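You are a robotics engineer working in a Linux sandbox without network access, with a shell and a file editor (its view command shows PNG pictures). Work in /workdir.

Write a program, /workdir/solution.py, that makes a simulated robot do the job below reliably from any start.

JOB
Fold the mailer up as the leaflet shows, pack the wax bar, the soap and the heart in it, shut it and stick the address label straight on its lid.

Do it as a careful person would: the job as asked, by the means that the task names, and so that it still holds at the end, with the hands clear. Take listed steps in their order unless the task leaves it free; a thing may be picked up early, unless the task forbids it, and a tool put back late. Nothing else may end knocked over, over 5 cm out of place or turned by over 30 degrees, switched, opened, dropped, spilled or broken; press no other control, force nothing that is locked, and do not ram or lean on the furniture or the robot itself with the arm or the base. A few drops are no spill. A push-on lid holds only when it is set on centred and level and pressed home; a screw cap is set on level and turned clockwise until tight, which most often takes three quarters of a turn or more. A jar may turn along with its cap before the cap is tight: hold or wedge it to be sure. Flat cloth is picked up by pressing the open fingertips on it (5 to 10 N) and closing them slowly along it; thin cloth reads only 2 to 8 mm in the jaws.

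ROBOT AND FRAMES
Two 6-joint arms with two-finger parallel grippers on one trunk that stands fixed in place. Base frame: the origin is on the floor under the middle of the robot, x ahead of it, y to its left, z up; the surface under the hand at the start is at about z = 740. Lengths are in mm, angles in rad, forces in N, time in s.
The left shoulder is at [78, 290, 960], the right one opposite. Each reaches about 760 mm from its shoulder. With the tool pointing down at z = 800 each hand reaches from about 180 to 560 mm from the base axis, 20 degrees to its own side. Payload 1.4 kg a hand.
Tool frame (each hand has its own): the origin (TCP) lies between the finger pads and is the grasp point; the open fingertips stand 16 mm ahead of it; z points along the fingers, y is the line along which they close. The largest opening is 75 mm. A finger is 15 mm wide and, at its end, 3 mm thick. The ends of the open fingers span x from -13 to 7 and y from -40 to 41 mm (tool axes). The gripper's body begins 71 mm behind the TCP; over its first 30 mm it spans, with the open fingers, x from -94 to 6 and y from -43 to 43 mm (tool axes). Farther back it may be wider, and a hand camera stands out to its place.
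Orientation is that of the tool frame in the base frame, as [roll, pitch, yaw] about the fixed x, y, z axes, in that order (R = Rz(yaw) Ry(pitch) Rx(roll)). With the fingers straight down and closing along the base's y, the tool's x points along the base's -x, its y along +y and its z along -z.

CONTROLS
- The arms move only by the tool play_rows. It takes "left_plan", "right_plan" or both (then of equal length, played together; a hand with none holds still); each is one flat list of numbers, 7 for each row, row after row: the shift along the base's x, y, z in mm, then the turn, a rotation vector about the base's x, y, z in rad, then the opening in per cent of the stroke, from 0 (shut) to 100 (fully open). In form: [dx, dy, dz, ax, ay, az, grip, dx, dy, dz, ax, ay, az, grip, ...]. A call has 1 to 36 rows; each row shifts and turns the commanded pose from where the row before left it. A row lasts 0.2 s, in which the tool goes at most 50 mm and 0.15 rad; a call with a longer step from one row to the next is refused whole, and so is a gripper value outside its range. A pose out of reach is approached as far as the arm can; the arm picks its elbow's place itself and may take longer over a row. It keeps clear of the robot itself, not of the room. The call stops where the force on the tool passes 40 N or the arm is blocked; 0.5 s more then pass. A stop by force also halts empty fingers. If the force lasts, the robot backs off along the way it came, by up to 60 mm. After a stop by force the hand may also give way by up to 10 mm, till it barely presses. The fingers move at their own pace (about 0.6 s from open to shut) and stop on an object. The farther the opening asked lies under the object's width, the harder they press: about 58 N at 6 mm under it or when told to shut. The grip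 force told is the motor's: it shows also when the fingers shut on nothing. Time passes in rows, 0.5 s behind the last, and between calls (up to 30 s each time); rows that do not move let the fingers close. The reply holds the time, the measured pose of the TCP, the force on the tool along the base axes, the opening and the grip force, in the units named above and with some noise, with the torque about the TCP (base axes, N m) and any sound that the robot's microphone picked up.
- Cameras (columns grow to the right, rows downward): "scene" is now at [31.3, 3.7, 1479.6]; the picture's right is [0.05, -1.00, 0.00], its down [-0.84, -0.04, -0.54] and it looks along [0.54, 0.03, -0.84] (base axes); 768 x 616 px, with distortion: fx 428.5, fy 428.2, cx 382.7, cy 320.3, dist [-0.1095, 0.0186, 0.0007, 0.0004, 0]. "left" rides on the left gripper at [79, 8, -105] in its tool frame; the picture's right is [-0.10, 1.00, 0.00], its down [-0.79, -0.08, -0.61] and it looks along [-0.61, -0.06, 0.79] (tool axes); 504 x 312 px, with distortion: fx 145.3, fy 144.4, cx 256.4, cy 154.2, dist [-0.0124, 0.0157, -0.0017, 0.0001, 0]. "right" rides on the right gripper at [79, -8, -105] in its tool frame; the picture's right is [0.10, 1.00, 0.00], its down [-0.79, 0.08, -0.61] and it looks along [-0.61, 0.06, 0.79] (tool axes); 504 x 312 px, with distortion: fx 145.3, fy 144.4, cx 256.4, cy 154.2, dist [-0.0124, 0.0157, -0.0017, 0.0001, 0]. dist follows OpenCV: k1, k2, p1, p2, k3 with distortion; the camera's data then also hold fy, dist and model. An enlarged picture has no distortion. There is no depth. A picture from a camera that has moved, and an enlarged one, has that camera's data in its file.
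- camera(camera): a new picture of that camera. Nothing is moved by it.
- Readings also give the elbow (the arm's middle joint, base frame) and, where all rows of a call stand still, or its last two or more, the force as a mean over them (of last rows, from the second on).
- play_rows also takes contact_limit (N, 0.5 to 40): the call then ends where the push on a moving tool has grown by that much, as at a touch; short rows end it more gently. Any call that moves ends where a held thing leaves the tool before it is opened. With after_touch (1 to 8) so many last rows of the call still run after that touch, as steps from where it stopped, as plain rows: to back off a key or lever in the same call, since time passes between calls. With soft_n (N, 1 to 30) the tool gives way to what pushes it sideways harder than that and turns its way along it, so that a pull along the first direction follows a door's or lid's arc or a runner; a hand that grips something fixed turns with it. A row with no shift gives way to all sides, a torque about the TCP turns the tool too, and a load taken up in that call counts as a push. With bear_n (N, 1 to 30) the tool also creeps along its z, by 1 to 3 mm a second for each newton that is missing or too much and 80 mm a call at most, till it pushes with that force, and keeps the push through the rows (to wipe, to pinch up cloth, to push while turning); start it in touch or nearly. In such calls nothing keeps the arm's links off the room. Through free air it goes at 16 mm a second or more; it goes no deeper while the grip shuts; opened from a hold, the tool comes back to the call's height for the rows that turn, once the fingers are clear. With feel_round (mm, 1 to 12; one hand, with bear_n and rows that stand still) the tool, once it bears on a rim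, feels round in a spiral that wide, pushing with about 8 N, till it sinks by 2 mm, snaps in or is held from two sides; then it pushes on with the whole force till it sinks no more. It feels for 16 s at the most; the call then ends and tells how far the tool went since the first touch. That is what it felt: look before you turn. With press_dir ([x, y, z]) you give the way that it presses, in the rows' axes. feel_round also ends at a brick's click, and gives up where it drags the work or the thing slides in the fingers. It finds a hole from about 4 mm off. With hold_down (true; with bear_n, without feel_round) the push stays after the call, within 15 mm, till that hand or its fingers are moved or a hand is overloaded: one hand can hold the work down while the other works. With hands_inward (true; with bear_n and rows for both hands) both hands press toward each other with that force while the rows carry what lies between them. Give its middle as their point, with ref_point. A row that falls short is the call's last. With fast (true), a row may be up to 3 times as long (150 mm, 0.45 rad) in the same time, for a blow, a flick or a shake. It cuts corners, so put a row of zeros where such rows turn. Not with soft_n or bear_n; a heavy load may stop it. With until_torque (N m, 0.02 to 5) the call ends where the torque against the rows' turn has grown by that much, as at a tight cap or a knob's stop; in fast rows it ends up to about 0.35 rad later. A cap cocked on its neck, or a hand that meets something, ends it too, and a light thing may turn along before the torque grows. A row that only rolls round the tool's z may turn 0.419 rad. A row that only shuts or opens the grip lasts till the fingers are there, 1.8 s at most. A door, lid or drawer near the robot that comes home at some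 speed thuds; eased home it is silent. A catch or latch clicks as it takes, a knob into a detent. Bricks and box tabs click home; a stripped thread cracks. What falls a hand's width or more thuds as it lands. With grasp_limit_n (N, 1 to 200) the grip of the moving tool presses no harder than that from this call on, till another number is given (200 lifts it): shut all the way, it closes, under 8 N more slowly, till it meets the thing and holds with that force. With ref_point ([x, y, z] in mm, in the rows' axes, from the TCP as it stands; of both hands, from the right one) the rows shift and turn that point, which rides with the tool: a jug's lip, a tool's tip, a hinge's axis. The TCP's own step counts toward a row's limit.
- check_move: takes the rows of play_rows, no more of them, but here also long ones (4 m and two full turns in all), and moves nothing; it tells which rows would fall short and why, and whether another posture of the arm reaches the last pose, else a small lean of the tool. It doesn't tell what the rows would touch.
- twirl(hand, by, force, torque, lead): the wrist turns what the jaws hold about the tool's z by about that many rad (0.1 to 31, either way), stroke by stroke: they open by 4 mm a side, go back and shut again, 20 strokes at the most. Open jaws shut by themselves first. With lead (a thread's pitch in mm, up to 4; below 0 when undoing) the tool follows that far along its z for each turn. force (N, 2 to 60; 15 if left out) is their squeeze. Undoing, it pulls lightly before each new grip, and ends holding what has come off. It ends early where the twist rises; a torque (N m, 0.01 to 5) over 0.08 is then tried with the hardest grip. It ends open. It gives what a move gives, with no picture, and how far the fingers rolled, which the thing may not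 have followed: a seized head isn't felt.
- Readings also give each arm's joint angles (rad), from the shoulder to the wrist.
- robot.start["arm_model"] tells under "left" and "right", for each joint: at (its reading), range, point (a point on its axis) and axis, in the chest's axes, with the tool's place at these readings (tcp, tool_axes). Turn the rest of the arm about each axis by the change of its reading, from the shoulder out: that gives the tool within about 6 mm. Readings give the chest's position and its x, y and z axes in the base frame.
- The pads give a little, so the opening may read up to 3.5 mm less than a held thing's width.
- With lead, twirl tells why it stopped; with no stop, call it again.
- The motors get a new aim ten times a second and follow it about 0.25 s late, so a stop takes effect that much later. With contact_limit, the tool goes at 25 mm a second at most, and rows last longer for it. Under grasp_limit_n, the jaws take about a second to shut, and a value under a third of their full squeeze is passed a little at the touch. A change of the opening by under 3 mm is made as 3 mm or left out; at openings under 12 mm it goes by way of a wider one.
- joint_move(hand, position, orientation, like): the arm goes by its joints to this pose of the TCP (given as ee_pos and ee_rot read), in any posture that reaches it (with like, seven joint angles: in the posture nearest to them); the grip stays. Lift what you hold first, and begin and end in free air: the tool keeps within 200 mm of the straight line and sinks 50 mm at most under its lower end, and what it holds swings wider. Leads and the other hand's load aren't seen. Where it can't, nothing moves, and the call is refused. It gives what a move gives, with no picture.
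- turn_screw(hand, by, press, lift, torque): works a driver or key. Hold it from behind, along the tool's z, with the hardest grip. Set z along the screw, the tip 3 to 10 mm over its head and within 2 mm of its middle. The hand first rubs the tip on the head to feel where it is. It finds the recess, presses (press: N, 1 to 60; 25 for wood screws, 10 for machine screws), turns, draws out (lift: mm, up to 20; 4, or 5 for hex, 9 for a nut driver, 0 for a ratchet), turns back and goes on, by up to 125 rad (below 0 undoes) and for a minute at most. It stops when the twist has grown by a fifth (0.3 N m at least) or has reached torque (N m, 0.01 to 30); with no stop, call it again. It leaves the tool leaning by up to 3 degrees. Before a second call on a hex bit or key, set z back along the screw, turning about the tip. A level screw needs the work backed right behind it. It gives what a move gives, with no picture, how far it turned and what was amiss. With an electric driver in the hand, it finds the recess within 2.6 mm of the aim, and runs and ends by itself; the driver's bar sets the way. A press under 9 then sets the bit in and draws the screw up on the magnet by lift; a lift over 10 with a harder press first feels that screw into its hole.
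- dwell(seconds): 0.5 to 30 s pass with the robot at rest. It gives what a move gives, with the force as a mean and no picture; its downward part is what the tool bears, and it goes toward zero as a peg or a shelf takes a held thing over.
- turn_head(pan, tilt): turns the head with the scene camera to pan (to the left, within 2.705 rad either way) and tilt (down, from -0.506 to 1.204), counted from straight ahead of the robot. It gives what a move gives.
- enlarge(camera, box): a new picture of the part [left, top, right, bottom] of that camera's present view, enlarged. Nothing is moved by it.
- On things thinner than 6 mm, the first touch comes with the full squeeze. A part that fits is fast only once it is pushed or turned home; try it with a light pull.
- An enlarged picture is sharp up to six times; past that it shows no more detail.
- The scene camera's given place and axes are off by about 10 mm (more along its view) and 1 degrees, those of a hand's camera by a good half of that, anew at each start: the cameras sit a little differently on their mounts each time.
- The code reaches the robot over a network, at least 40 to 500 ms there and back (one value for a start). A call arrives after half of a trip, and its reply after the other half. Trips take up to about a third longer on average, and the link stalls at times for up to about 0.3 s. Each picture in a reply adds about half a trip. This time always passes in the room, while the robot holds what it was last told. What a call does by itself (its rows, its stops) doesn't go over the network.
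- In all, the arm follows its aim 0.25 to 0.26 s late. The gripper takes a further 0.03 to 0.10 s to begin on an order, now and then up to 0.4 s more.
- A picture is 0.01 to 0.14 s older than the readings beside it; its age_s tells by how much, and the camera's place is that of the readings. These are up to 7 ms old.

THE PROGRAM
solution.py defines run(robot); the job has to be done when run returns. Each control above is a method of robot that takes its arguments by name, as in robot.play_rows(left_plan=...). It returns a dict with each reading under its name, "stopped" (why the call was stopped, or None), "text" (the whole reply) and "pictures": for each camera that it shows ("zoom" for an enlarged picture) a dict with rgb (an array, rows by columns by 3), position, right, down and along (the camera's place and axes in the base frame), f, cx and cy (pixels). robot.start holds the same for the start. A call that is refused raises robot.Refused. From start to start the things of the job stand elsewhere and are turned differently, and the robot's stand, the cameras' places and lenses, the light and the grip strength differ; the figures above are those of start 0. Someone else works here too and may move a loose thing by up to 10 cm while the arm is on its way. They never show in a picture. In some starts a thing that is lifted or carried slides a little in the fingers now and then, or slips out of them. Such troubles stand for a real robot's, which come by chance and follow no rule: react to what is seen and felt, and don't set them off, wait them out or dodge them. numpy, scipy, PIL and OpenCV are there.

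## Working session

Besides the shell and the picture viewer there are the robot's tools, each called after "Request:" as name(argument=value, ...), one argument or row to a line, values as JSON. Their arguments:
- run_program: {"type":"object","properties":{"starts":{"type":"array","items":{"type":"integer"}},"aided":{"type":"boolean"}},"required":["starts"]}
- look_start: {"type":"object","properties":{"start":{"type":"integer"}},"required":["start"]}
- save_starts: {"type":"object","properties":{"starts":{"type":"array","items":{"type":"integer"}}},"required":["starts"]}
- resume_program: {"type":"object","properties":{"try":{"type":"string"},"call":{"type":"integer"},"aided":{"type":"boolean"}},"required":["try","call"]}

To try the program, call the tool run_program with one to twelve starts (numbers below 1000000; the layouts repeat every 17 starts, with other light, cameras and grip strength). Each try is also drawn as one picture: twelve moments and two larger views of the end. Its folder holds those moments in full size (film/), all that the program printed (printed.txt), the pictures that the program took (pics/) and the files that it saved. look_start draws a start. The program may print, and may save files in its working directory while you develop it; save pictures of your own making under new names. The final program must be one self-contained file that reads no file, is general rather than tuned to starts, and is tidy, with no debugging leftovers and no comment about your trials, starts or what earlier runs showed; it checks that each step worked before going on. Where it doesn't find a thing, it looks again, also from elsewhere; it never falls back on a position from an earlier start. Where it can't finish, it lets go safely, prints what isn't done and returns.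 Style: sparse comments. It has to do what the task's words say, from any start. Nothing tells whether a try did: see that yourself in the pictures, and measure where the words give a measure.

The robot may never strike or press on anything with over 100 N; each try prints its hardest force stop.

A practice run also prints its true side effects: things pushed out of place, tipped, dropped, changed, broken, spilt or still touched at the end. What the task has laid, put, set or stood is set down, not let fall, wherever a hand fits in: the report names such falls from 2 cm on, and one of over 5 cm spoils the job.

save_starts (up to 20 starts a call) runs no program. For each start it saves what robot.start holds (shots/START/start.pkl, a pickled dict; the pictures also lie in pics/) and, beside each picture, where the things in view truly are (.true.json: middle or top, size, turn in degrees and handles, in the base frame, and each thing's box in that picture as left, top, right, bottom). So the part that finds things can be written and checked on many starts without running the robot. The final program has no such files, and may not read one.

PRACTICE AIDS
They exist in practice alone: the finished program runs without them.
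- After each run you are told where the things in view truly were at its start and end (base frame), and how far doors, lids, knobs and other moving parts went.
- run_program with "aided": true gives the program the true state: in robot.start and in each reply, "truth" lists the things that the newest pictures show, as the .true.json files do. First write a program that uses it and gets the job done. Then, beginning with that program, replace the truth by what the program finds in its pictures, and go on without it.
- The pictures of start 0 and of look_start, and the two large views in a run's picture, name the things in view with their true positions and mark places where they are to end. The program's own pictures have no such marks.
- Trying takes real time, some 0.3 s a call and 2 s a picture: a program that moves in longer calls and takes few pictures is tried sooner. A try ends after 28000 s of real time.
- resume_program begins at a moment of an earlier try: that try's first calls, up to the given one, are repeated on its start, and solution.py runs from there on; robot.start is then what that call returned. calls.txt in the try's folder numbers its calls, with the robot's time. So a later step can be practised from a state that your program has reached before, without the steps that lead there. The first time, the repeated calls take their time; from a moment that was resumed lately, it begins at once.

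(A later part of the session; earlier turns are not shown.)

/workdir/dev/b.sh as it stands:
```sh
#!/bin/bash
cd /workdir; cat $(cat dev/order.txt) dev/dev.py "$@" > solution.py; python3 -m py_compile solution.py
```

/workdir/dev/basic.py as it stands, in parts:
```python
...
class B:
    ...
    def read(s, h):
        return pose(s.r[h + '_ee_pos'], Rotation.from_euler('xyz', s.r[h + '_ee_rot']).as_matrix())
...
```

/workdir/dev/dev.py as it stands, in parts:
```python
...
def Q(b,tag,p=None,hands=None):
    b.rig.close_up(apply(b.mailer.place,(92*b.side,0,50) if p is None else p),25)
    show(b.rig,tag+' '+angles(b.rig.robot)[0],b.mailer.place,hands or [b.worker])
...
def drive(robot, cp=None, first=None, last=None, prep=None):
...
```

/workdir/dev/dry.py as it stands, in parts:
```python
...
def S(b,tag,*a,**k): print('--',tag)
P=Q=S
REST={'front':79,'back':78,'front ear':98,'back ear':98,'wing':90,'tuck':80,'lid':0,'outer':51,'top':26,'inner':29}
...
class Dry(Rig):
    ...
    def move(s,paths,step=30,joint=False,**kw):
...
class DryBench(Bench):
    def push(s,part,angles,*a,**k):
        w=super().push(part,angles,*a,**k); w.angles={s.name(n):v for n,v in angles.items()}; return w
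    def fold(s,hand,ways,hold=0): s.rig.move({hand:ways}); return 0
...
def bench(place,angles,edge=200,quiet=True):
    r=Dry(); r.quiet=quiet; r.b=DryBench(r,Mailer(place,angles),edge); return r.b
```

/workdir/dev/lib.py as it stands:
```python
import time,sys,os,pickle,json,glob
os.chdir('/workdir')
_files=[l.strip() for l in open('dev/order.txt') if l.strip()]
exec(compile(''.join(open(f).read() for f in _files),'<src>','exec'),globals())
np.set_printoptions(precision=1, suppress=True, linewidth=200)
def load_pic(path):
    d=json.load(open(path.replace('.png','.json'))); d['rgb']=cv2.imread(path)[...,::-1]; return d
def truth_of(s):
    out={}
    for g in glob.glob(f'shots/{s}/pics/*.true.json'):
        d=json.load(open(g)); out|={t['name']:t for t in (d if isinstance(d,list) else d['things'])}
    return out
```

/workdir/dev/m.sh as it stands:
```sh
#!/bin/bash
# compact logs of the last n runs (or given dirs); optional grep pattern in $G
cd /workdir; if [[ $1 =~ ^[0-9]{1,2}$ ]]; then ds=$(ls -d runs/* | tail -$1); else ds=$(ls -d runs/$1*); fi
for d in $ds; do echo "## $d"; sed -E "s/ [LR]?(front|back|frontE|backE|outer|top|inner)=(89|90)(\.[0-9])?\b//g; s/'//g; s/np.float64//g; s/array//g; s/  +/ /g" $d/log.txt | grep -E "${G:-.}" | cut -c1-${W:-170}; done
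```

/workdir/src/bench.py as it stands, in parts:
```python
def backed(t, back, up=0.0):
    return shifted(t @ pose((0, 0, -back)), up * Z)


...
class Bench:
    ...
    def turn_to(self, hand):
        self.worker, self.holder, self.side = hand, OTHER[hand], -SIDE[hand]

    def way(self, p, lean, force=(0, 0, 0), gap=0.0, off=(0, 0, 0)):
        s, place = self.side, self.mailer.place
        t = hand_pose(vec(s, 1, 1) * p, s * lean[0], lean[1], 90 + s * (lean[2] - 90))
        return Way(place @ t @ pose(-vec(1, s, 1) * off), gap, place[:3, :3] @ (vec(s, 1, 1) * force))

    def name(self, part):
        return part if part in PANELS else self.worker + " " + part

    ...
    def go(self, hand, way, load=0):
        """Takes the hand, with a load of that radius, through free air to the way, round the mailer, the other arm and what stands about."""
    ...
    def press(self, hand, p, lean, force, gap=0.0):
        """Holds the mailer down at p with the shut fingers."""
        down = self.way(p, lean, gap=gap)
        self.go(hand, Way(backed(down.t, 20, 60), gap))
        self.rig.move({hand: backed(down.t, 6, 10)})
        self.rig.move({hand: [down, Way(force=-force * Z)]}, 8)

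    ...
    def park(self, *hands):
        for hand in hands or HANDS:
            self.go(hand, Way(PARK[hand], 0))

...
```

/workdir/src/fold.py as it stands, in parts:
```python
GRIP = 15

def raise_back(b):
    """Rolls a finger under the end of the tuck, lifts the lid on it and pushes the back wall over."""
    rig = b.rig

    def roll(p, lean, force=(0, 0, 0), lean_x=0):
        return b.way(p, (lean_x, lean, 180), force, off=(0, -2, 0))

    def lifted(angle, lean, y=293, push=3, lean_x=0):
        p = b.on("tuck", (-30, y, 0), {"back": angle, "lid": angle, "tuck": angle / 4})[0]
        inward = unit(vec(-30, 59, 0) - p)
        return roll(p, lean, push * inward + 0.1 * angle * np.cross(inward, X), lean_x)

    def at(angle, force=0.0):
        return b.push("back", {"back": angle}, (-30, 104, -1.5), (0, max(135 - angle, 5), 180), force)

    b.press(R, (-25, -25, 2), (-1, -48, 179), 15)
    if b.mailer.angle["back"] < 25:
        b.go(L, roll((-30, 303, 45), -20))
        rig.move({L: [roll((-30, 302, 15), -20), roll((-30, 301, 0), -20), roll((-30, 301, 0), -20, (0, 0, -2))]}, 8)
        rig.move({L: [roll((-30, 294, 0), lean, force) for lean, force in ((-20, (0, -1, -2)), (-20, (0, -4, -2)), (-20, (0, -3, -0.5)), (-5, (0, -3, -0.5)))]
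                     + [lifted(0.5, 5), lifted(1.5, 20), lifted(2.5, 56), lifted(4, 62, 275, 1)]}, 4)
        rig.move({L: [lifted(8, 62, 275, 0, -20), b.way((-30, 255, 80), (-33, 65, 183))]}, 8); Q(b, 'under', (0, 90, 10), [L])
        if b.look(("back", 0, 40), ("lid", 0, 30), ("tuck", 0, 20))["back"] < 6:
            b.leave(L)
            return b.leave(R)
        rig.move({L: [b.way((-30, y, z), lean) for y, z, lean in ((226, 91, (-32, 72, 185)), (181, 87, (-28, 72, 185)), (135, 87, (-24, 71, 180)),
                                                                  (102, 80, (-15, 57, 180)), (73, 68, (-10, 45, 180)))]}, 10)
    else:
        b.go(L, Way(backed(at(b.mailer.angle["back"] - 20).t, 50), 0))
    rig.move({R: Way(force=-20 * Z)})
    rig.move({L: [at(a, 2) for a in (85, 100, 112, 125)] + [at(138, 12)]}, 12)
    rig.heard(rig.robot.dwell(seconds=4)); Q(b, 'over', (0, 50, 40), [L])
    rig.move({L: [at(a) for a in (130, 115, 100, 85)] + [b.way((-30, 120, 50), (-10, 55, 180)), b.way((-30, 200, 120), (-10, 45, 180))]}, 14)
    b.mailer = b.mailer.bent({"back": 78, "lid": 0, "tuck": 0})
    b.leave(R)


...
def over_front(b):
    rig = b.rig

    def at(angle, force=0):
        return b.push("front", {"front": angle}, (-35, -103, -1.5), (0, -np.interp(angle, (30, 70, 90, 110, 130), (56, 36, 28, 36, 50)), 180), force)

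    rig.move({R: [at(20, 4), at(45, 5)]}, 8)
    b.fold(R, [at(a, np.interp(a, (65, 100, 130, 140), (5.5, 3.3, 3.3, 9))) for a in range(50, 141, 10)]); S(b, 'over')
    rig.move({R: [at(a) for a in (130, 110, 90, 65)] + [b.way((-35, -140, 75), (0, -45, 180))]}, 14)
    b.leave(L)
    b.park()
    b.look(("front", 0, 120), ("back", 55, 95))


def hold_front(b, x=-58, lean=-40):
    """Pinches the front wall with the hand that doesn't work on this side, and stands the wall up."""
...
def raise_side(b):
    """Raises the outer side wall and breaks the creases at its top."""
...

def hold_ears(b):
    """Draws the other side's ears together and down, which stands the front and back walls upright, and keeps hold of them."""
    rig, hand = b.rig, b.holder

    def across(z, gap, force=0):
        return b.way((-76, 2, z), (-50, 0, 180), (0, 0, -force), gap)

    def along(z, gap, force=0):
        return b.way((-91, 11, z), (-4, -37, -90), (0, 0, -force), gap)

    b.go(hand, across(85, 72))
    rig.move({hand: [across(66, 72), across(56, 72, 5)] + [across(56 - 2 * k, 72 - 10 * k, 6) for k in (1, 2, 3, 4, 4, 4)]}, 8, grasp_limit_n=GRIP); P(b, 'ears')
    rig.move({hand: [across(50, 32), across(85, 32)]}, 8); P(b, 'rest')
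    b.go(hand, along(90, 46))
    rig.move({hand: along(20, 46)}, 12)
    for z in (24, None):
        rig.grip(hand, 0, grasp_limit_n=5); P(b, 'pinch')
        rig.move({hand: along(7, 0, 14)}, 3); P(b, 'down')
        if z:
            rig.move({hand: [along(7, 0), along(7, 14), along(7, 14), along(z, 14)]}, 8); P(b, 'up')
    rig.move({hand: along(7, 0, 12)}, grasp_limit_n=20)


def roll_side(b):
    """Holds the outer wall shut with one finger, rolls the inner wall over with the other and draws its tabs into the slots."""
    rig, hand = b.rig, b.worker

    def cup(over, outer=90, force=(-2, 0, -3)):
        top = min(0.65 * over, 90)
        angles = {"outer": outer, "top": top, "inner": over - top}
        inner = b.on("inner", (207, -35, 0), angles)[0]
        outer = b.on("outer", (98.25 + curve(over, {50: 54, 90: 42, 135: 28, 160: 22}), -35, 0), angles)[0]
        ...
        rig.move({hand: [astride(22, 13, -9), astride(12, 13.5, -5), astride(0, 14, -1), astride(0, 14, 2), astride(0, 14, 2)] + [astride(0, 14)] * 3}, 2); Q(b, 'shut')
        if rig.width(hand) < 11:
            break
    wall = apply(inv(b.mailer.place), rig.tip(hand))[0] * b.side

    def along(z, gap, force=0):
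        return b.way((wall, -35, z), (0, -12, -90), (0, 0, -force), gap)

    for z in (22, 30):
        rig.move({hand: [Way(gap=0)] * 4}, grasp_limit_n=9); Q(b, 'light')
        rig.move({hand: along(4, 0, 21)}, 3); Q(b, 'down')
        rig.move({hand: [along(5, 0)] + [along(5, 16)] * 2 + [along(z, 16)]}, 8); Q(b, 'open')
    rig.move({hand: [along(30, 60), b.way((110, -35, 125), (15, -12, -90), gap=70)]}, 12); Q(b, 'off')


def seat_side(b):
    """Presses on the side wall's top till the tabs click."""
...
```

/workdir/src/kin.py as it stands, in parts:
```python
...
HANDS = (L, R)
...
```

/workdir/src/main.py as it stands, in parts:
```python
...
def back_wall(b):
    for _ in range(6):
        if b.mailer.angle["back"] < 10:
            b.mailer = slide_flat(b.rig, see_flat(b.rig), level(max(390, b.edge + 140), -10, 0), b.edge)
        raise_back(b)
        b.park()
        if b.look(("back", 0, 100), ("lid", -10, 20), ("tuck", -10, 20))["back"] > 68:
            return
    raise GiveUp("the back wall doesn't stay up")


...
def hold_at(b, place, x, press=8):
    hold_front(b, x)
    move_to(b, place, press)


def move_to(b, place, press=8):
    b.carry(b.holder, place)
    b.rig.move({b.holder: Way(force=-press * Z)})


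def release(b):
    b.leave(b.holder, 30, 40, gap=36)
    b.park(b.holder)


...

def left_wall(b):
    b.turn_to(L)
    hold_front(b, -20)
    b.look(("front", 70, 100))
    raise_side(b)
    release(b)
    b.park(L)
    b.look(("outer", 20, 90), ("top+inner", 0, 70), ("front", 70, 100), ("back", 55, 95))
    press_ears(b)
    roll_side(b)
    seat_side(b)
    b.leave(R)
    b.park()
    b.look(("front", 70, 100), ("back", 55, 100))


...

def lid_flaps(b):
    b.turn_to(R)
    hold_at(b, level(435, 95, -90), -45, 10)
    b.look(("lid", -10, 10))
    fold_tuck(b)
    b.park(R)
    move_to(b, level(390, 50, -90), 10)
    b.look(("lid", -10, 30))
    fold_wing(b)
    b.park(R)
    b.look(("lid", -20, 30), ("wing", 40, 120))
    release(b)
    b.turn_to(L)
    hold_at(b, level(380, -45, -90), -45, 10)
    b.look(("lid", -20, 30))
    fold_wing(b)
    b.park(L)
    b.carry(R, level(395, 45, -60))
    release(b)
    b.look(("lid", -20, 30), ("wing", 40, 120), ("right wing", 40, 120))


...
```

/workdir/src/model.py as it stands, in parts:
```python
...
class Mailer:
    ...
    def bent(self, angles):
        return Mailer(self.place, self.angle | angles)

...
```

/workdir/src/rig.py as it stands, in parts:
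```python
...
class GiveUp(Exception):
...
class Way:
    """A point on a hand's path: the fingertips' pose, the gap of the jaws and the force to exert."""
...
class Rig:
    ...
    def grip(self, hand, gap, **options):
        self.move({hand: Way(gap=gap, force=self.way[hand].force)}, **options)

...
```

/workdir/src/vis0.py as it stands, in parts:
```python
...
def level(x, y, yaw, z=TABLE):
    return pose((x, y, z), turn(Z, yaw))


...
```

```bash
cd /workdir && python3 - <<'E'
s=open('src/fold.py').read()
i=s.index('def hold_ears(b):'); j=s.index('def roll_side(b):')
s=s[:i]+'''def press_ears(b):
    """Bears on both ears of the other side and draws them together, which stands the front and back walls up."""
    rig, hand = b.rig, b.holder

    def at(z, gap, force=0):
        return b.way((-76, 2, z), (-50, 0, 180), (0, 0, -force), gap)

    b.go(hand, at(85, 72))
    rig.move({hand: [at(66, 72), at(56, 72, 5)] + [at(56 - 2 * k, 72 - 10 * k, 6) for k in (1, 2, 3, 4, 4, 4)]}, 8); P(b, 'ears')
    rig.move({hand: [at(50, 32), at(95, 32)]}, 8); P(b, 'rest')


'''+s[j:]
s=s.replace('''    for z in (22, 30):
        rig.move({hand: [Way(gap=0)] * 4}, grasp_limit_n=9); Q(b, 'light')
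        rig.move({hand: along(4, 0, 21)}, 3); Q(b, 'down')
        rig.move({hand: [along(5, 0)] + [along(5, 16)] * 2 + [along(z, 16)]}, 8); Q(b, 'open')
    rig.move({hand: [along(30, 60), b.way((110, -35, 125), (15, -12, -90), gap=70)]}, 12); Q(b, 'off')
''','''    for _ in range(2):
        rig.move({hand: [Way(gap=15)] * 2 + [along(18, 15)]}, 8); Q(b, 'open')
        rig.grip(hand, 0, grasp_limit_n=6); Q(b, 'light')
        rig.move({hand: [along(4, 0, 20), along(4, 0, 20), along(5, 0)]}, 3); Q(b, 'down')
    rig.move({hand: [along(5, 20), along(8, 40), along(40, 60), b.way((110, -35, 125), (15, -12, -90), gap=70)]}, 12, grasp_limit_n=GRIP); Q(b, 'off')
''')
open('src/fold.py','w').write(s)
s=open('src/main.py').read()
i=s.index('def left_wall(b):'); j=s.index('def lid_flaps(b):')
s=s[:i]+'''def side_wall(b, hand, raised_at, rolled_at):
    b.turn_to(hand)
    hold_at(b, raised_at, -20)
    b.look(("front", 70, 100), ("back", 55, 100))
    raise_side(b)
    b.park(hand)
    move_to(b, rolled_at, 10)
    b.mailer = b.mailer.bent({b.name("top"): 26, b.name("inner"): 29})
    b.look(("outer", 20, 90))
    for _ in range(3):
        b.rig.sounds = ""
        roll_side(b)
        b.park(hand)
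        b.mailer = b.mailer.bent({b.name("front ear"): 90, b.name("back ear"): 90})
        if b.look(("outer+top+inner", 40, 90), ("back", 55, 100))[b.name("outer")] > 80:
            seat_side(b)
            b.park(hand)
            if "click" in b.rig.sounds:
                break
    else:
        raise GiveUp(f"the {hand} wall doesn't lock")
    release(b)
    b.look(("front", 70, 100), ("back", 55, 100))


def left_wall(b):
    b.turn_to(L)
    press_ears(b)
    b.mailer = b.mailer.bent({"front": 79, "back": 80})
    side_wall(b, L, level(400, 0, -90), level(400, 0, -90))


def right_wall(b):
    side_wall(b, R, level(400, 150, -90), level(400, 60, -90))


'''+s[j:]
open('src/main.py','w').write(s)
E
cat > dev/e31.py <<'E'
def run(robot): drive(robot,'063_start4/cp_ears.pkl','left_wall','right_wall')
E
cat > dev/d5.py <<'E'
exec(open('/workdir/dev/dry.py').read())
def hsnap(*a): pass
A={'back':66,'front':80}|{h+' '+n:94 for h in HANDS for n in ('front ear','back ear')}
b=bench(level(400,0,-90),A,quiet=len(sys.argv)<2); rig=b.rig
Dry.tip=lambda s,h: s.way[h].t[:3,3]
_l=DryBench.look
def look(s,*cr):
    if cr and cr[0][0]=='outer+top+inner':
        s.mailer=s.mailer.bent({s.name(n):90 for n in ('outer','top','inner')}|{'back':89,'front':89}); s.rig.sounds='click'; s.rig.ang={}; REST.update(back=89,front=89); return s.mailer.angle
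    return _l(s,*cr)
DryBench.look=look
left_wall(b); print('-- RIGHT'); right_wall(b)
E
python3 dev/d5.py 2>&1 | sed -E 's/(, )?(L:left|R:right) (inner|front ear|back ear|top|outer) -[0-9]+//g' | grep -E "^--|[a-z] -[0-9]|Error|line" | uniq | tr '\n' '|' | sed 's/|--/ --/g' | tr '|' '\n' | cut -c1-190
```

```text
-- ears -- rest
R[ 20 -66  38] q[ 39  22 135 -12  66 -47]  R:front -4
R[ 20 -61  38] q[ 36  25 127  -1  60 -47]  R:front -8
R[ 20 -61  38] q[ 36  25 127  -1  60 -47]  R:front -4 -- under
R[ 20 -61  38] q[ 36  25 127  -1  60 -47]  R:front -5 -- down
L[-205  -35   25] q[ -7  44 111  34  40 -11]  R:front -5
L[-195  -35   54] q[ -5  37 112  36  41  -8]  , R:front -5
L[-176  -35   78] q[ -1  31 113  37  45  -1]  , R:front -5
L[-152  -35   97] q[  5  25 114  35  49   7]  R:front -5
L[-132  -35  102] q[ 10  21 116  31  56  14]  R:front -5
L[-113  -34  100] q[ 16  20 117  28  63  20]  R:front -5
L[-108  -34   94] q[ 18  19 119  24  66  22]  R:front -5
L[-99 -34  90] q[ 21  19 119  22  69  24]  R:front -5
L[-90 -34  83] q[ 23  21 118  22  72  26]  R:front -5
L[-84 -34  74] q[ 24  22 117  21  74  27]  R:front -5
L[-81 -34  64] q[ 26  24 117  21  76  28]  R:front -5
L[-79 -34  54] q[ 27  26 115  21  79  29]  R:front -5 -- up
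L[-82 -34  67] q[ 25  23 117  21  75  28]  R:front -5
L[-107  -34   87] q[ 20  19 119  23  69  23]  R:front -5
L[-146  -34   93] q[ 10  20 118  29  60  13]  R:front -5
L[-176  -35   76] q[  0  31 113  36  47   0]  R:front -5
L[-176  -35  136] q[  0  23 108  48  47   0]  R:front -5 -- rest
L[-450 -160  220] q[-39   1 104  75  90  -4] J R:front -5
R[ 20 -61  38] q[ 36  25 127  -1  60 -47]  R:front -5
L[-158  -40  107] q[  0  18 128  17  41   8] J R:front -5
L[-139  -35   61] q[  4  27 130   3  42  12]  R:front -5
L[-86 -35  73] q[ 13  25 131  -5  46  25]  , R:front -5
L[-79 -35  69] q[ 17  23 128   1  55  26]  , R:front -5 -- cup
L[-77 -35  62] q[ 21  23 126   6  63  27]  , R:front -5
L[-76 -35  53] q[ 24  24 123  10  71  28]  , R:front -5
L[-77 -35  45] q[ 27  25 120  14  77  29]  , R:front -5
L[-80 -35  37] q[ 29  27 118  17  82  30]  , R:front -5 -- over
L[-76 -35  26] q[ 31  30 116  18  86  31]  , R:front -5
L[-78 -35  13] q[ 36  35 108  27  97  35]  , R:front -5
L[-88 -35  13] q[ 39  40 100  37 106  38]  , R:front -5
L[-92 -35  13] q[ 38  40 101  36 106  38]  , R:front -5 -- low
L[-95 -35  13] q[ 37  38 103  34 105  36]  , R:front -5
L[-97 -35  14] q[ 35  36 107  30 101  35]  , R:front -5
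L[-95 -35  14] q[ 34  34 110  26  98  33]  , R:front -5
L[-94 -35  14] q[ 33  33 112  24  95  32]  , R:front -5
L[-94 -35  14] q[ 34  34 111  25  97  33]  , R:front -5 -- shut
L[-94 -35  14] q[ 34  34 111  25  97  33]  , R:front -5
L[-94 -35  18] q[ 34  33 110  26  97  33]  , R:front -5 -- open
L[-94 -35  18] q[ 34  33 110  26  97  33]  , R:front -5 -- light
L[-94 -35   4] q[ 34  35 111  24  97  33]  , R:front -5
L[-94 -35   5] q[ 34  35 111  24  97  33]  , R:front -5 -- down
L[-94 -35   5] q[ 34  35 111  24  97  33]  , R:front -5
L[-94 -35  18] q[ 34  33 110  26  97  33]  , R:front -5 -- open
L[-94 -35  18] q[ 34  33 110  26  97  33]  , R:front -5 -- light
L[-94 -35   4] q[ 34  35 111  24  97  33]  , R:front -5
L[-94 -35   5] q[ 34  35 111  24  97  33]  , R:front -5 -- down
L[-94 -35   5] q[ 34  35 111  24  97  33]  , R:front -5
L[-94 -35   8] q[ 34  35 111  24  97  33]  , R:front -5
L[-94 -35  40] q[ 34  30 109  30  97  33]  , R:front -5
L[-110  -35  125] q[ 25  15 112  36  81  26]  R:front -5 -- off
L[-450 -160  220] q[-39   1 104  75  90  -4] J R:front -5
L[-346  -47  193] q[  1  11 100  66  99 -27] J R:front -6
L[-227  -48  115] q[ 24  21 107  55  99 -30] J R:front -6
L[-95 -22  90] q[ 44  25 109  35 104 -47] J apart -21, R:front -6
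L[-95 -22  74] q[ 44  27 110  31 104 -47]  apart -27, R:front -6
L[-95 -22  65] q[ 44  28 111  30 104 -47]  apart -26, R:front -6 -- on
L[-95 -22  65] q[ 44  28 111  30 104 -47]  apart -26, R:front -6 -- f12
L[-95 -22  65] q[ 44  28 111  30 104 -47]  apart -26, R:front -6 -- f19
L[-95 -22  65] q[ 44  28 111  30 104 -47]  apart -26, R:front -6 -- f26
L[-95 -22  65] q[ 44  28 111  30 104 -47]  apart -26, R:front -6
L[-95 -26  76] q[ 45  26 111  32 104 -47]  apart -26, R:front -6
L[-94 -28  84] q[ 45  25 110  33 104 -46]  apart -23, R:front -6
L[-94 -28 144] q[ 45  19 103  46 104 -46]  apart -16, R:front -6 -- off
L[-450 -160  220] q[-39   1 104  75  90  -4] J R:front -6
R[ 20 -61  38] q[ 36  25 127  -1  60 -47]  R:front -6 -- RIGHT
L[-20 -60  38] q[ 35  26 125   2  59 -48]  L:front -4
L[-20 -60  38] q[ 10  19 134  18  50 -78]  L:front -4
L[-20 -60  60] q[  6  16 134  23  44 -81]  L:front -3
R[246 -38   8] q[ 11  43 118   6  42  16]  R feeder -3 -- under
L[-20 -60  38] q[ 10  19 134  18  50 -78]  L:front -4 -- down
R[205 -35  25] q[ 17  41 117   2  42  25]  , L:front -4
R[195 -35  54] q[ 19  36 116   8  44  27]  , L:front -4
R[176 -35  78] q[ 23  32 113  14  49  30]  , L:front -4
R[152 -35  97] q[ 27  30 108  19  55  35]  L:front -4
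R[132 -35 102] q[ 32  29 105  21  63  38]  L:front -4
R[113 -34 100] q[ 37  31 101  24  70  41]  L:front -4
R[108 -34  94] q[ 38  31 101  22  74  42]  L:front -4
R[ 99 -34  90] q[40 32 99 23 77 43]  L:front -4
R[ 90 -34  83] q[42 35 96 25 79 44]  L:front -4
R[ 84 -34  74] q[43 37 94 26 80 45]  L:front -4
R[ 81 -34  64] q[44 39 92 27 82 45]  L:front -4
R[ 79 -34  54] q[45 42 89 29 84 46]  L:front -4 -- up
R[ 82 -34  67] q[43 39 92 27 82 45]  L:front -4
R[107 -34  87] q[ 40  32 100  23  77  42]  L:front -4
R[146 -34  93] q[ 32  29 107  21  67  37]  L:front -4
R[176 -35  76] q[ 23  32 112  16  51  30]  L:front -4
R[176 -35 136] q[ 23  25 107  28  51  30]  L:front -4 -- rest
R[ 600 -160  220] q[-39   1 104  75  90  -4] J L:front -4
L[-20 -60  38] q[ 26  21 131   6  55 -57]  L:front -4
R[ 499 -123  209] q[-35   0 107  67  87   0] J L:front -4
R[464 -96 196] q[-29   1 109  62  82   3] J L:front -4
R[158 -40 107] q[ 11  18 130   4  45  22] J L:front -4
R[139 -35  61] q[ 14  27 131  -9  46  26]  L:front -4
R[ 86 -35  73] q[ 23  27 128 -12  51  36]  , L:front -4
R[ 79 -35  69] q[ 27  26 124  -4  59  36]  , L:front -4 -- cup
R[ 77 -35  62] q[ 30  27 120   4  67  36]  , L:front -4
R[ 76 -35  53] q[ 33  28 116  10  74  36]  , L:front -4
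R[ 77 -35  45] q[ 35  31 112  16  80  37]  , L:front -4
R[ 80 -35  37] q[ 37  33 109  20  85  38]  , L:front -4 -- over
R[ 76 -35  26] q[ 38  35 106  21  88  39]  , L:front -4
R[ 78 -35  13] q[42 42 96 33 98 42]  , L:front -4
R[ 88 -35  13] q[ 45  48  85  46 106  45]  , L:front -4, apart -2, R:front -1
R[ 92 -35  13] q[ 44  47  87  45 106  44]  , L:front -4, R:front -0, apart -0 -- low
R[ 95 -35  13] q[ 43  45  90  42 105  43]  , L:front -4, R:front -0
R[ 97 -35  14] q[ 42  43  95  37 102  41]  , L:front -4
R[ 95 -35  14] q[41 41 98 33 99 40]  , L:front -4
R[ 94 -35  14] q[ 40  39 101  29  96  39]  , L:front -4
R[ 94 -35  14] q[41 40 99 31 98 40]  , L:front -4 -- shut
R[ 94 -35  14] q[41 40 99 31 98 40]  , L:front -4
R[ 94 -35  18] q[41 40 99 32 98 40]  , L:front -4 -- open
R[ 94 -35  18] q[41 40 99 32 98 40]  , L:front -4 -- light
R[ 94 -35   4] q[41 41 99 30 98 40]  , L:front -4, R:front -1
R[ 94 -35   5] q[41 41 99 30 98 40]  , L:front -4, R:front -1 -- down
R[ 94 -35   5] q[41 41 99 30 98 40]  , L:front -4, R:front -1
R[ 94 -35  18] q[41 40 99 32 98 40]  , L:front -4 -- open
R[ 94 -35  18] q[41 40 99 32 98 40]  , L:front -4 -- light
R[ 94 -35   4] q[41 41 99 30 98 40]  , L:front -4, R:front -1
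R[ 94 -35   5] q[41 41 99 30 98 40]  , L:front -4, R:front -1 -- down
R[ 94 -35   5] q[41 41 99 30 98 40]  , L:front -4, R:front -1
R[ 94 -35   8] q[41 41 99 30 98 40]  , L:front -4, R:front -0
R[ 94 -35  40] q[41 37 97 36 98 40]  , L:front -4
R[110 -35 125] q[ 33  20 105  37  84  34]  L:front -4 -- off
R[ 510 -160  220] q[-39   1 104  75  90  -4] J L:front -4
R[254 -31 217] q[ 27  13  92  68  99 -26] J L:front -4
R[ 85  14 172] q[ 46  26  88  44 103 -33] J L:front -4
R[ 95 -22  90] q[ 50  34  95  41 105 -41] J apart -20, L:front -4
R[ 95 -22  74] q[ 50  35  96  38 105 -41]  apart -25, L:front -4
R[ 95 -22  65] q[ 50  36  97  37 105 -41]  apart -27, L:front -4 -- on
R[ 95 -22  65] q[ 50  36  97  37 105 -41]  apart -27, L:front -4 -- f12
R[ 95 -22  65] q[ 50  36  97  37 105 -41]  apart -27, L:front -4 -- f19
R[ 95 -22  65] q[ 50  36  97  37 105 -41]  apart -27, L:front -4 -- f26
R[ 95 -22  65] q[ 50  36  97  37 105 -41]  apart -27, L:front -4
R[ 95 -26  76] q[ 51  35  96  39 105 -41]  apart -27, L:front -4
R[ 94 -28  84] q[ 51  34  96  40 105 -40]  apart -25, L:front -4
R[ 94 -28 144] q[ 51  29  89  52 105 -40]  apart -16, L:front -4 -- off
R[188  10 179] q[ 37  23  90  56 106 -35] J L:front -4
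R[226   2 185] q[ 31  20  92  59 103 -31] J L:front -4
R[ 510 -160  220] q[-39   1 104  75  90  -4] J L:front -4
L[-20 -60  38] q[ 26  21 131   6  55 -57]  L:front -4
```

```bash
cd /workdir && python3 - <<'E'
s=open('src/main.py').read()
s=s.replace('''            seat_side(b)
            b.park(hand)
            if "click" in b.rig.sounds:
                break
    else:
        raise GiveUp(f"the {hand} wall doesn't lock")
    release(b)
    b.look(("front", 70, 100), ("back", 55, 100))
''','''            release(b)
            b.look(("front", 70, 100))
            seat_side(b)
            b.park(hand)
            b.look(("outer+top+inner", 40, 90), ("front", 70, 100), ("back", 55, 100))
            if "click" in b.rig.sounds:
                return
            hold_at(b, rolled_at, -20, 10)
    raise GiveUp(f"the {hand} wall doesn't lock")
''')
open('src/main.py','w').write(s)
E
dev/b.sh dev/e31.py
```

```text
(no output)
```

Request:
resume_program(
  try="063_start4",
  call=225,
  aided=true,
)

```text
start 4: the program ran to its end; ended at 640 s after 129 calls; force stops 0; side effects: order box front is still touched; picture: runs/066_start4/film.png
truly, at the start (base frame, mm): mailer middle [386.0, -65.0, 741.0], turned -15.0 degrees; wax bar middle [228.0, 450.0, 748.0], turned -87.0 degrees; mailer inside top [387.0, -61.0, 743.0], turned -15.0 degrees; soap middle [506.0, 306.0, 748.0], turned 0.0 degrees; heart middle [272.0, 283.0, 748.0], turned 176.0 degrees; address label middle [385.0, -379.0, 815.0], turned -63.0 degrees; mailer front wall middle [364.0, -153.0, 741.0], turned to 0.0 degrees (shut 90.0, open 0.0); mailer left lid wing middle [325.0, 137.0, 741.0], turned to 0.0 degrees (shut 90.0, open 0.0); mailer left front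 ear middle [247.0, -121.0, 741.0], turned to -0.0 degrees (shut 90.0, open 0.0); mailer left outer wall middle [261.0, -33.0, 741.0], turned to -0.0 degrees (shut 90.0, open 0.0); mailer tuck flap middle [453.0, 191.0, 741.0], turned to -0.0 degrees (shut 90.0, open 0.0); mailer left wall top middle [227.0, -24.0, 741.0], turned to 0.0 degrees (shut 90.0, open 0.0); mailer lid middle [431.0, 109.0, 741.0], turned to -0.0 degrees (shut 90.0, open 0.0); mailer back wall middle [409.0, 23.0, 741.0], turned to -0.0 degrees (shut 90.0, open 0.0); mailer left inner wall middle [194.0, -15.0, 741.0], turned to 0.0 degrees (shut 90.0, open 0.0); mailer left back ear middle [291.0, 52.0, 741.0], turned to 0.0 degrees (shut 90.0, open 0.0)
truly, at the end (base frame, mm): mailer middle [411.0, -2.0, 741.0], turned -90.0 degrees; wax bar middle [228.0, 450.0, 748.0], turned -87.0 degrees; mailer inside top [415.0, -2.0, 743.0], turned -90.0 degrees; soap middle [561.0, 452.0, 748.0], turned 18.0 degrees; heart middle [581.0, 355.0, 748.0], turned 93.0 degrees; address label middle [385.0, -379.0, 815.0], turned -63.0 degrees; mailer front wall middle [350.0, -2.0, 773.0], turned to 86.5 degrees (shut 90.0, open 0.0); mailer right front ear middle [377.0, -98.0, 773.0], turned to 89.4 degrees (shut 90.0, open 0.0); mailer right back ear middle [449.0, -97.0, 775.0], turned to 90.7 degrees (shut 90.0, open 0.0); mailer right outer wall middle [411.0, -132.0, 742.0], turned to 0.5 degrees (shut 90.0, open 0.0); mailer left front ear middle [376.0, 93.0, 773.0], turned to 89.5 degrees (shut 90.0, open 0.0); mailer back wall middle [475.0, -2.0, 773.0], turned to 81.0 degrees (shut 90.0, open 0.0); mailer left inner wall middle [411.0, 105.0, 808.0], turned to 72.2 degrees (shut 90.0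, open 0.0); mailer right wall top middle [411.0, -167.0, 742.0], turned to 0.2 degrees (shut 90.0, open 0.0); mailer lid middle [489.0, -2.0, 860.0], turned to -0.4 degrees (shut 90.0, open 0.0); mailer left outer wall middle [411.0, 115.0, 766.0], turned to 52.0 degrees (shut 90.0, open 0.0)
truly, parts that move: mailer front wall turns from 90 (shut) to 0 (open) degrees: 0 at the start, 0 to 89.1 on the way, 86.5 at the end; mailer left lid wing turns from 90 (shut) to 0 (open) degrees: 0 at the start, 0 to 0 on the way, 0 at the end; mailer left front ear turns from 90 (shut) to 0 (open) degrees: -0 at the start, -0 to 101 on the way, 89.5 at the end; mailer left outer wall turns from 90 (shut) to 0 (open) degrees: -0 at the start, -0 to 90.8 on the way, 52 at the end; mailer tuck flap turns from 90 (shut) to 0 (open) degrees: -0 at the start, -0.5 to -0 on the way, -0.5 at the end; mailer left wall top turns from 90 (shut) to 0 (open) degrees: 0 at the start, 0 to 69.7 on the way, 37.6 at the end; mailer lid turns from 90 (shut) to 0 (open) degrees: -0 at the start, -0.4 to 0.3 on the way, -0.4 at the end; mailer back wall turns from 90 (shut) to 0 (open) degrees: -0 at the start, -0 to 86.8 on the way, 81 at the end
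```

```bash
cd /workdir; W=170 dev/m.sh 1 | sed -E 's/L\[-4[0-9. -]+\] e[^R]*R/R/; s/ lid=1.0 tuck=-2.0//; s/ RfrontE=94.7 RbackE=92.2//'
```

```text
## runs/066_start4
resync left 5.86 2.72
resync right 2.42 1.69
look 0.96 [399.0 1.4 -89.5] front=79.6 back=66.1 LfrontE=98.8 LbackE=93.8 LfrontE=98 RfrontE=95 @=(410, 3, 741, -89, 0)
==== left_wall
go right 6 0.0
233 ears RfrontE=91 RbackE=93 front=87 back=84 RbackE=91 back=87 R[71.4 -1.9 52.1] e[-4.6 -3.9 4.1] f[ 0.3 0.5
237 rest back=81 front=80 R[74.1 0.1 95.3] e[-1.9 -1.9 0.3] f[0.7 0. 0.3] g32.2
look 0.97 [400.9 0.5 -89.8] front=86.7 back=79.1 LfrontE=98.8 LbackE=93.8 front=87 back=79 LbackE=94 @=(412, 3, 741, -89, 0)
248 under front=83 Router=4 @=(408, -1, 755, -90, 7) L[-211.9 -38.9 6.8] e[ 0.1 -0.9 -0.2] f[-0.1 0.1 0.1] g0.0
250 down front=87 Linner=3 Ltop=4 Louter=7 Router=1 @=(410, -1, 741, -90, 0) L[-212. -39. 6.6] e[ 0. -1. -0.4] f[-0.2 0.1 0.1] g0.0
264 up Ltop=70 Linner=32 LbackE=96 L[-78.7 -34.8 54.3] e[ 0.3 -0.5 0.2] f[-1.2 0.4 -3.5] g56.9
266 rest Linner=15 Ltop=37 Louter=50 @=(410, -1, 742, -90, 0) L[-175.6 -34.9 135.5] e[ 0.8 0.1 -0.5] f[-0.5 0. 0.4] g20.8
look 0.76 [401.2 -2.1 -90.2] front=86.7 back=79.1 LfrontE=98.8 LbackE=93.8 Louter=49.0 Ltop=26.0 Linner=29.0 LbackE=94 @=(411, 
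273 cup Ltop=49 Linner=18 Louter=91 L[-79.1 -35.8 68.2] e[ 0.2 -0.8 -0.8] f[ 1.5 -0.1 -0.6] g53.4
278 over LfrontE=101 Ltop=65 Linner=60 LbackE=96 L[-79.8 -35.7 43.1] e[ 0. -0.7 6.1] f[ 3.2 1. -7. ] g40.4
280 low LfrontE=93 Linner=106 Ltop=56 LbackE=92 L[-89.7 -31.3 19.2] e[2.7 3.7 6.2] f[ 0.1 0.4 -2.9] g31.6
282 shut Linner=120 Ltop=60 back=82 @=(411, 0, 742, -90, 0) L[-94.8 -31.9 18.6] e[-0.8 3.1 4.6] f[ 1. -0.1 -2.3] g8.5
284 open Linner=116 Ltop=57 L[-93.5 -29.4 17.4] e[ 1.2 5.6 -0.6] f[-0.1 -0.5 0.8] g14.7
286 light Linner=120 Ltop=59 L[-94.6 -30.5 17.6] e[ 0.1 4.5 -0.4] f[ 0.3 -0.5 0.5] g8.2
288 down Ltop=61 L[-95.9 -31.5 5.6] e[-1.1 3.5 0.6] f[ 0.2 -0.4 -0.1] g9.2
290 open Linner=115 Ltop=58 L[-92.6 -33. 15.3] e[ 2.1 2. -2.7] f[-0.9 -0.4 2. ] g15.3
292 light Linner=119 Ltop=60 L[-95.3 -33.3 15.6] e[-0.6 1.7 -2.4] f[-0.3 -0.3 1.5] g8.5
294 down @=(411, 0, 741, -90, 0) L[-95.2 -34.5 15.4] e[-0.4 0.5 10.4] f[ 1.2 1.2 -6.4] g8.5
296 off Linner=71 Ltop=38 Louter=52 LbackE=85 @=(411, 0, 742, -90, 0) L[-111.1 -35.5 123.8] e[-1.1 -0.5 -1.2] f[-0.2 -0.3 0.5] g69.6
look 0.97 [400.0 -2.7 -90.4] front=86.7 back=80.7 Louter=50.0 Ltop=52.2 Linner=57.5 @=(411, 0, 741, -90, 0)
301 cup L[-78.7 -36.3 67. ] e[ 0.6 -1.3 -2. ] f[ 0.6 -0.5 0.4] g55.4
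306 over Linner=87 Ltop=47 @=(411, -1, 741, -90, 0) L[-80. -36.8 36.2] e[-0.1 -1.8 -0.7] f[ 2.2 0.5 -2.5] g40.4
308 low LfrontE=92 Linner=112 Ltop=55 L[-92.8 -33.3 13.9] e[-0.4 1.7 0.9] f[ 0.4 -0.3 -0.1] g29.7
310 shut Linner=120 Ltop=59 L[-94.6 -35. 13.9] e[-0.6 0. -0.1] f[ 0.5 -0.4 0.2] g8.7
312 open Linner=117 Ltop=56 L[-93.3 -33.5 15.6] e[ 1.3 1.5 -2.4] f[-0.3 -0.6 1.8] g14.8
314 light Linner=120 Ltop=60 @=(411, -1, 742, -90, 0) L[-95.6 -34.1 15.6] e[-1. 0.9 -2.4] f[ 0.2 -0.5 1.4] g9.2
316 down L[-94.4 -35.4 5. ] e[ 0.2 -0.4 0. ] f[ 0.1 -0. -0.1] g9.2
318 open Linner=115 Ltop=58 L[-92. -34.8 15.6] e[ 2.5 0.2 -2.4] f[-0.9 -0.2 1.7] g15.1
320 light Linner=120 Ltop=60 L[-95.1 -34.7 15.5] e[-0.5 0.3 -2.5] f[-0.3 -0.3 1.6] g8.5
322 down @=(411, -1, 741, -90, 0) L[-95.8 -35.2 15.3] e[-1.2 -0.2 10.3] f[ 1.1 1.3 -6.4] g8.5
324 off Linner=72 Ltop=38 Louter=52 LbackE=86 L[-110.5 -37.4 123.4] e[-0.5 -2.4 -1.6] f[-0.3 -0.1 0.7] g69.5
look 0.97 [399.9 -3.6 -90.5] front=86.7 back=80.7 Louter=50.0 Ltop=52.5 Linner=58.0 
329 cup L[-79. -36.9 66.4] e[ 0.3 -1.9 -2.6] f[ 0.5 -0.5 0.4] g55.0
334 over Linner=88 Ltop=46 LbackE=91 @=(411, -2, 741, -90, 0) L[-80.2 -36.7 36.2] e[-0.4 -1.7 -0.7] f[ 2.2 0.3 -2.3] g39.9
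336 low LfrontE=92 Linner=112 Ltop=54 L[-91.6 -33.7 13.6] e[0.8 1.3 0.6] f[ 0.5 -0.1 -0.3] g30.8
338 shut Linner=121 Ltop=59 L[-94.1 -34.6 14. ] e[-0.1 0.4 0. ] f[ 0.5 -0.5 0.3] g8.4
340 open Linner=117 Ltop=57 L[-93.3 -32.9 17.3] e[ 0.8 2.1 -0.7] f[-0.3 -0.4 0.8] g15.0
342 light Linner=120 Ltop=59 @=(411, -2, 742, -90, 0) L[-94.6 -34. 16.9] e[-0.5 1. -1.1] f[ 0.1 -0.3 0.7] g9.4
344 down Ltop=61 @=(411, -2, 741, -90, 0) L[-95.6 -34.5 16.1] e[-1.5 0.5 11.1] f[ 1.4 1.2 -6.8] g8.5
346 open Linner=114 Ltop=58 L[-91.6 -31.4 14.8] e[ 2.5 3.6 -3.2] f[-0.5 -0.8 2.4] g15.9
348 light Linner=120 Ltop=60 @=(411, -2, 742, -90, 0) L[-94.4 -32.4 15.7] e[-0.2 2.6 -2.3] f[ 0.1 -0.5 1.4] g8.7
350 down @=(411, -2, 741, -90, 0) L[-94.2 -32.9 15. ] e[-0.1 2.1 10. ] f[ 1.3 0.9 -5.9] g8.7
352 off Linner=72 Ltop=38 Louter=52 LbackE=86 @=(411, -2, 742, -90, 0) L[-109.8 -35.8 122. ] e[ 0.2 -0.8 -3. ] f[-0.6 -0.2 1.6] g70.5
look 0.97 [400.0 -4.6 -90.6] front=86.7 back=80.7 Louter=49.9 Ltop=52.4 Linner=58.5 
FAILED Traceback (most recent call last):
 File "solution.py", line 1958, in drive
 log(====,f.__name__); f(b); checkpoint(f.__name__,[b],robot)
 ~^^^
 File "solution.py", line 1805, in left_wall
 side_wall(b, L, level(400, 0, -90), level(400, 0, -90))
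 ~~~~~~~~~^^^^^^^^^^^^^^^^^^^^^^^^^^^^^^^^^^^^^^^^^^^^^^
 File "solution.py", line 1798, in side_wall
 raise GiveUp(f"the {hand} wall doesnt lock")
<run_path>.GiveUp: the left wall doesnt lock
```

```bash
cd /workdir
python3 - <<'E'
s=open('src/fold.py').read()
s=s.replace("def raise_back(b):","def raise_back(b, most):")
s=s.replace("b.press(R, (-25, -25, 2), (-1, -48, 179), 15)","b.press(R, (-25, -42, 2), (-1, -53, 179), 15)")
s=s.replace("[at(a, 2) for a in (85, 100, 112, 125)] + [at(138, 12)]}, 12)","[at(a, 2) for a in (85, 100, 112, 125)] + [at(138, 8), at(most, 12)]}, 12)")
s=s.replace("[at(a) for a in (130, 115, 100, 85)] + [b.way((-30, 120, 50)","[at(a) for a in (140, 130, 115, 100, 85)] + [b.way((-30, 120, 50)")
s=s.replace("""    b.fold(R, [at(a, np.interp(a, (65, 100, 130, 140), (5.5, 3.3, 3.3, 9))) for a in range(50, 141, 10)]); S(b, 'over')
    rig.move({R: [at(a) for a in (130, 110, 90, 65)]""","""    b.fold(R, [at(a, np.interp(a, (65, 100, 130, 145), (5.5, 3.3, 3.3, 12))) for a in (*range(50, 141, 10), 148)]); S(b, 'over')
    rig.move({R: [at(a) for a in (140, 130, 110, 90, 65)]""")
i=s.index('def press_ears(b):'); j=s.index('def roll_side(b):')
s=s[:i]+'''def stand_back(b):
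    """Pushes the back wall upright by the lid's wing; only then do its ears fit under the side wall's top."""
    rig, hand, back = b.rig, b.worker, b.mailer.angle["back"]

    def at(angle, force=0.0):
        return b.push("wing", {"back": angle}, (115, 184, -2), (57, 12, 0), force)

    b.go(hand, Way(backed(at(back - 8).t, 45, 15), 0))
    rig.move({hand: [at(back - 8), at(back, 0.5), at(93, 1.2), at(93, 1.2)]}, 5); Q(b, 'stand', (0, 60, 60))
    rig.move({hand: [at(80), backed(at(80).t, 45, 15)]}, 8)


'''+s[j:]
s=s.replace('''    for _ in range(2):
        rig.move({hand: [Way(gap=15)] * 2 + [along(18, 15)]}, 8); Q(b, 'open')
        rig.grip(hand, 0, grasp_limit_n=6); Q(b, 'light')
        rig.move({hand: [along(4, 0, 20), along(4, 0, 20), along(5, 0)]}, 3); Q(b, 'down')
''','''    rig.move({hand: [Way(gap=15)] * 2 + [along(18, 15)]}, 8); Q(b, 'open')
    rig.grip(hand, 0, grasp_limit_n=4); Q(b, 'light')
    rig.move({hand: [along(4, 0, 20), along(4, 0, 20), along(5, 0)]}, 3); Q(b, 'down')
''')
open('src/fold.py','w').write(s)
s=open('src/main.py').read()
s=s.replace('''    for _ in range(6):
        if b.mailer.angle["back"] < 10:''','''    most = 146
    for _ in range(6):
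        if b.mailer.angle["back"] < 10:''').replace("raise_back(b)\n","raise_back(b, most)\n")
s=s.replace('''        if b.look(("back", 0, 100), ("lid", -10, 20), ("tuck", -10, 20))["back"] > 68:
            return
''','''        back = b.look(("back", 0, 100), ("lid", -10, 20), ("tuck", -10, 20))["back"]
        if back > 84.5:
            return
        if back > 68:
            most = min(most + 1.5 * (87 - back), 165)
''')
s=s.replace('''        b.rig.sounds = ""
        roll_side(b)
''','''        b.rig.sounds = ""
        if b.mailer.angle["back"] < 84.5:
            stand_back(b)
        roll_side(b)
''').replace('''    b.look(("outer", 20, 90))
    for _ in range(3):''','''    b.look(("outer", 20, 90), ("back", 55, 100))
    for _ in range(3):''').replace('''    b.turn_to(L)
    press_ears(b)
    b.mailer = b.mailer.bent({"front": 79, "back": 80})
''','')
open('src/main.py','w').write(s)
E
cat > dev/e31.py <<'E'
def run(robot): drive(robot,'063_start4/cp_clear_goods.pkl','back_wall','front_wall')
E
cat > dev/d6.py <<'E'
exec(open('/workdir/dev/dry.py').read())
for edge in (180,288):
    b=bench(level(max(390,edge+140),-10,0),{},edge,quiet=True); REST.update(back=15,tuck=5); raise_back(b,152)
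print('-- stand')
b=bench(level(400,0,-90),{'back':68,'front':87,'left outer':51,'left top':26,'left inner':29}|{h+' '+n:94 for h in HANDS for n in ('front ear','back ear')}); b.turn_to(L); hold_front(b,-20); stand_back(b)
E
python3 dev/d6.py 2>&1 | sed -E 's/(, )?R:front -[0-9]+//g' | grep -E "^--|[a-z] -[0-9]|Error|line" | uniq | cut -c1-150 | awk '{k=$0; sub(/^[^q]*q\[[^]]*\]/,"",k); if (k!=p) print; p=k}' | head -50
```

```text
-- under
L[-30 181  87] q[-10  34 145 -40  16  25]  L:tuck -13
L[-30 135  87] q[  0  33 146 -49  23  33]  L:tuck -0
L[-30  66  46] q[ 17  37 119   5  42  25]  L:tuck -51, L:lid -30, L:left wing -25
L[-30  21  25] q[38 47 85 45 86 39]  R:tuck -23, R:lid -20
-- over
L[-30  26  32] q[38 45 86 46 86 38]  R:tuck -4, R:lid -3
-- under
L[-30 181  87] q[ -9  37 136 -37  17  28]  L:tuck -13
L[-30 135  87] q[  0  36 137 -43  23  33]  L:tuck -0
L[-30  66  46] q[ 15  42 107  13  42  23]  L:tuck -51, L:lid -30, L:left wing -25
L[-30  21  25] q[36 53 73 51 86 36]  R:tuck -23, R:lid -20
-- over
L[-30  26  32] q[35 52 74 52 86 35]  R:tuck -4, R:lid -3
-- stand
L[-152  132  147] q[  2  75  14 106  33 -96] J L room -44
L[-115  124  108] q[  7  67  39  83  32 -88]  L room -24, L:left wing -8
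L[-115  109  116] q[  7  60  51  78  32 -88]  L:left wing -7
L[-115   56  126] q[  8  44  77  66  31 -86]  L:left wing -8
L[-115   56  126] q[  8  44  77  66  31 -86]  , L:left wing -2
-- stand
L[-115   84  124] q[  7  51  65  72  32 -87]  L:left wing -8
L[-152   92  163] q[  2  54  51  90  32 -96]  L room -15
```

```bash
cd /workdir && python3 - <<'E'
s=open('src/fold.py').read()
s=s.replace('''        return b.push("wing", {"back": angle}, (115, 184, -2), (57, 12, 0), force)

    b.go(hand, Way(backed(at(back - 8).t, 45, 15), 0))
    rig.move({hand: [at(back - 8), at(back, 0.5), at(93, 1.2), at(93, 1.2)]}, 5); Q(b, 'stand', (0, 60, 60))
    rig.move({hand: [at(80), backed(at(80).t, 45, 15)]}, 8)
''','''        return b.push("wing", {"back": angle}, (120, 184, -1), (55, -12, 0), force, gap=60, off=(0, -30, 0))

    b.go(hand, Way(backed(at(back - 6).t, 45), 60))
    rig.move({hand: [at(back - 6), at(back, 0.5), at(93, 1.2), at(93, 1.2)]}, 5); Q(b, 'stand', (0, 60, 60))
    rig.move({hand: [at(80), backed(at(80).t, 45)]}, 8)
''')
open('src/fold.py','w').write(s)
E
sed -i '2,3d' dev/d6.py; sed -i 's/; stand_back(b)/; b.rig.quiet=False; stand_back(b); print(apply(inv(b.mailer.place),apply(b.rig.way[L].t,[(0,30,0),(0,-30,0)])))/' dev/d6.py
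python3 dev/d6.py 2>&1 | sed -E 's/(, )?R:front -[0-9]+//g' | cut -c1-150 | head -50
```

```text
-- stand
R[ 20 -61  38] q[ 36  25 127  -1  60 -47]  
L[-154   82  130] q[  3  26 106  25  36 -75] J 
L[-117   90  105] q[  9  30 107  14  39 -68]  , L:left wing -3, L:left inner -2
L[-117   79  111] q[  9  27 110  13  39 -67]  , L:left wing -3, L:left inner -3
L[-117   25  121] q[ 10  16 124   9  39 -65]  L:left wing -7
L[-117   25  121] q[ 10  16 124   9  39 -65]  L:left wing -7
-- stand
L[-117   54  119] q[ 10  22 117  12  39 -66]  L:left wing -6
L[-154   46  144] q[  4  18 115  24  36 -75]  
[[-156.6   75.   149. ]
 [-151.    16.3  138.4]]
```

```bash
cd /workdir && sed -i 's/at(93, 1.2), at(93, 1.2)/at(91, 1.2), at(91, 1.2)/' src/fold.py && dev/b.sh dev/e31.py
```

```text
(no output)
```

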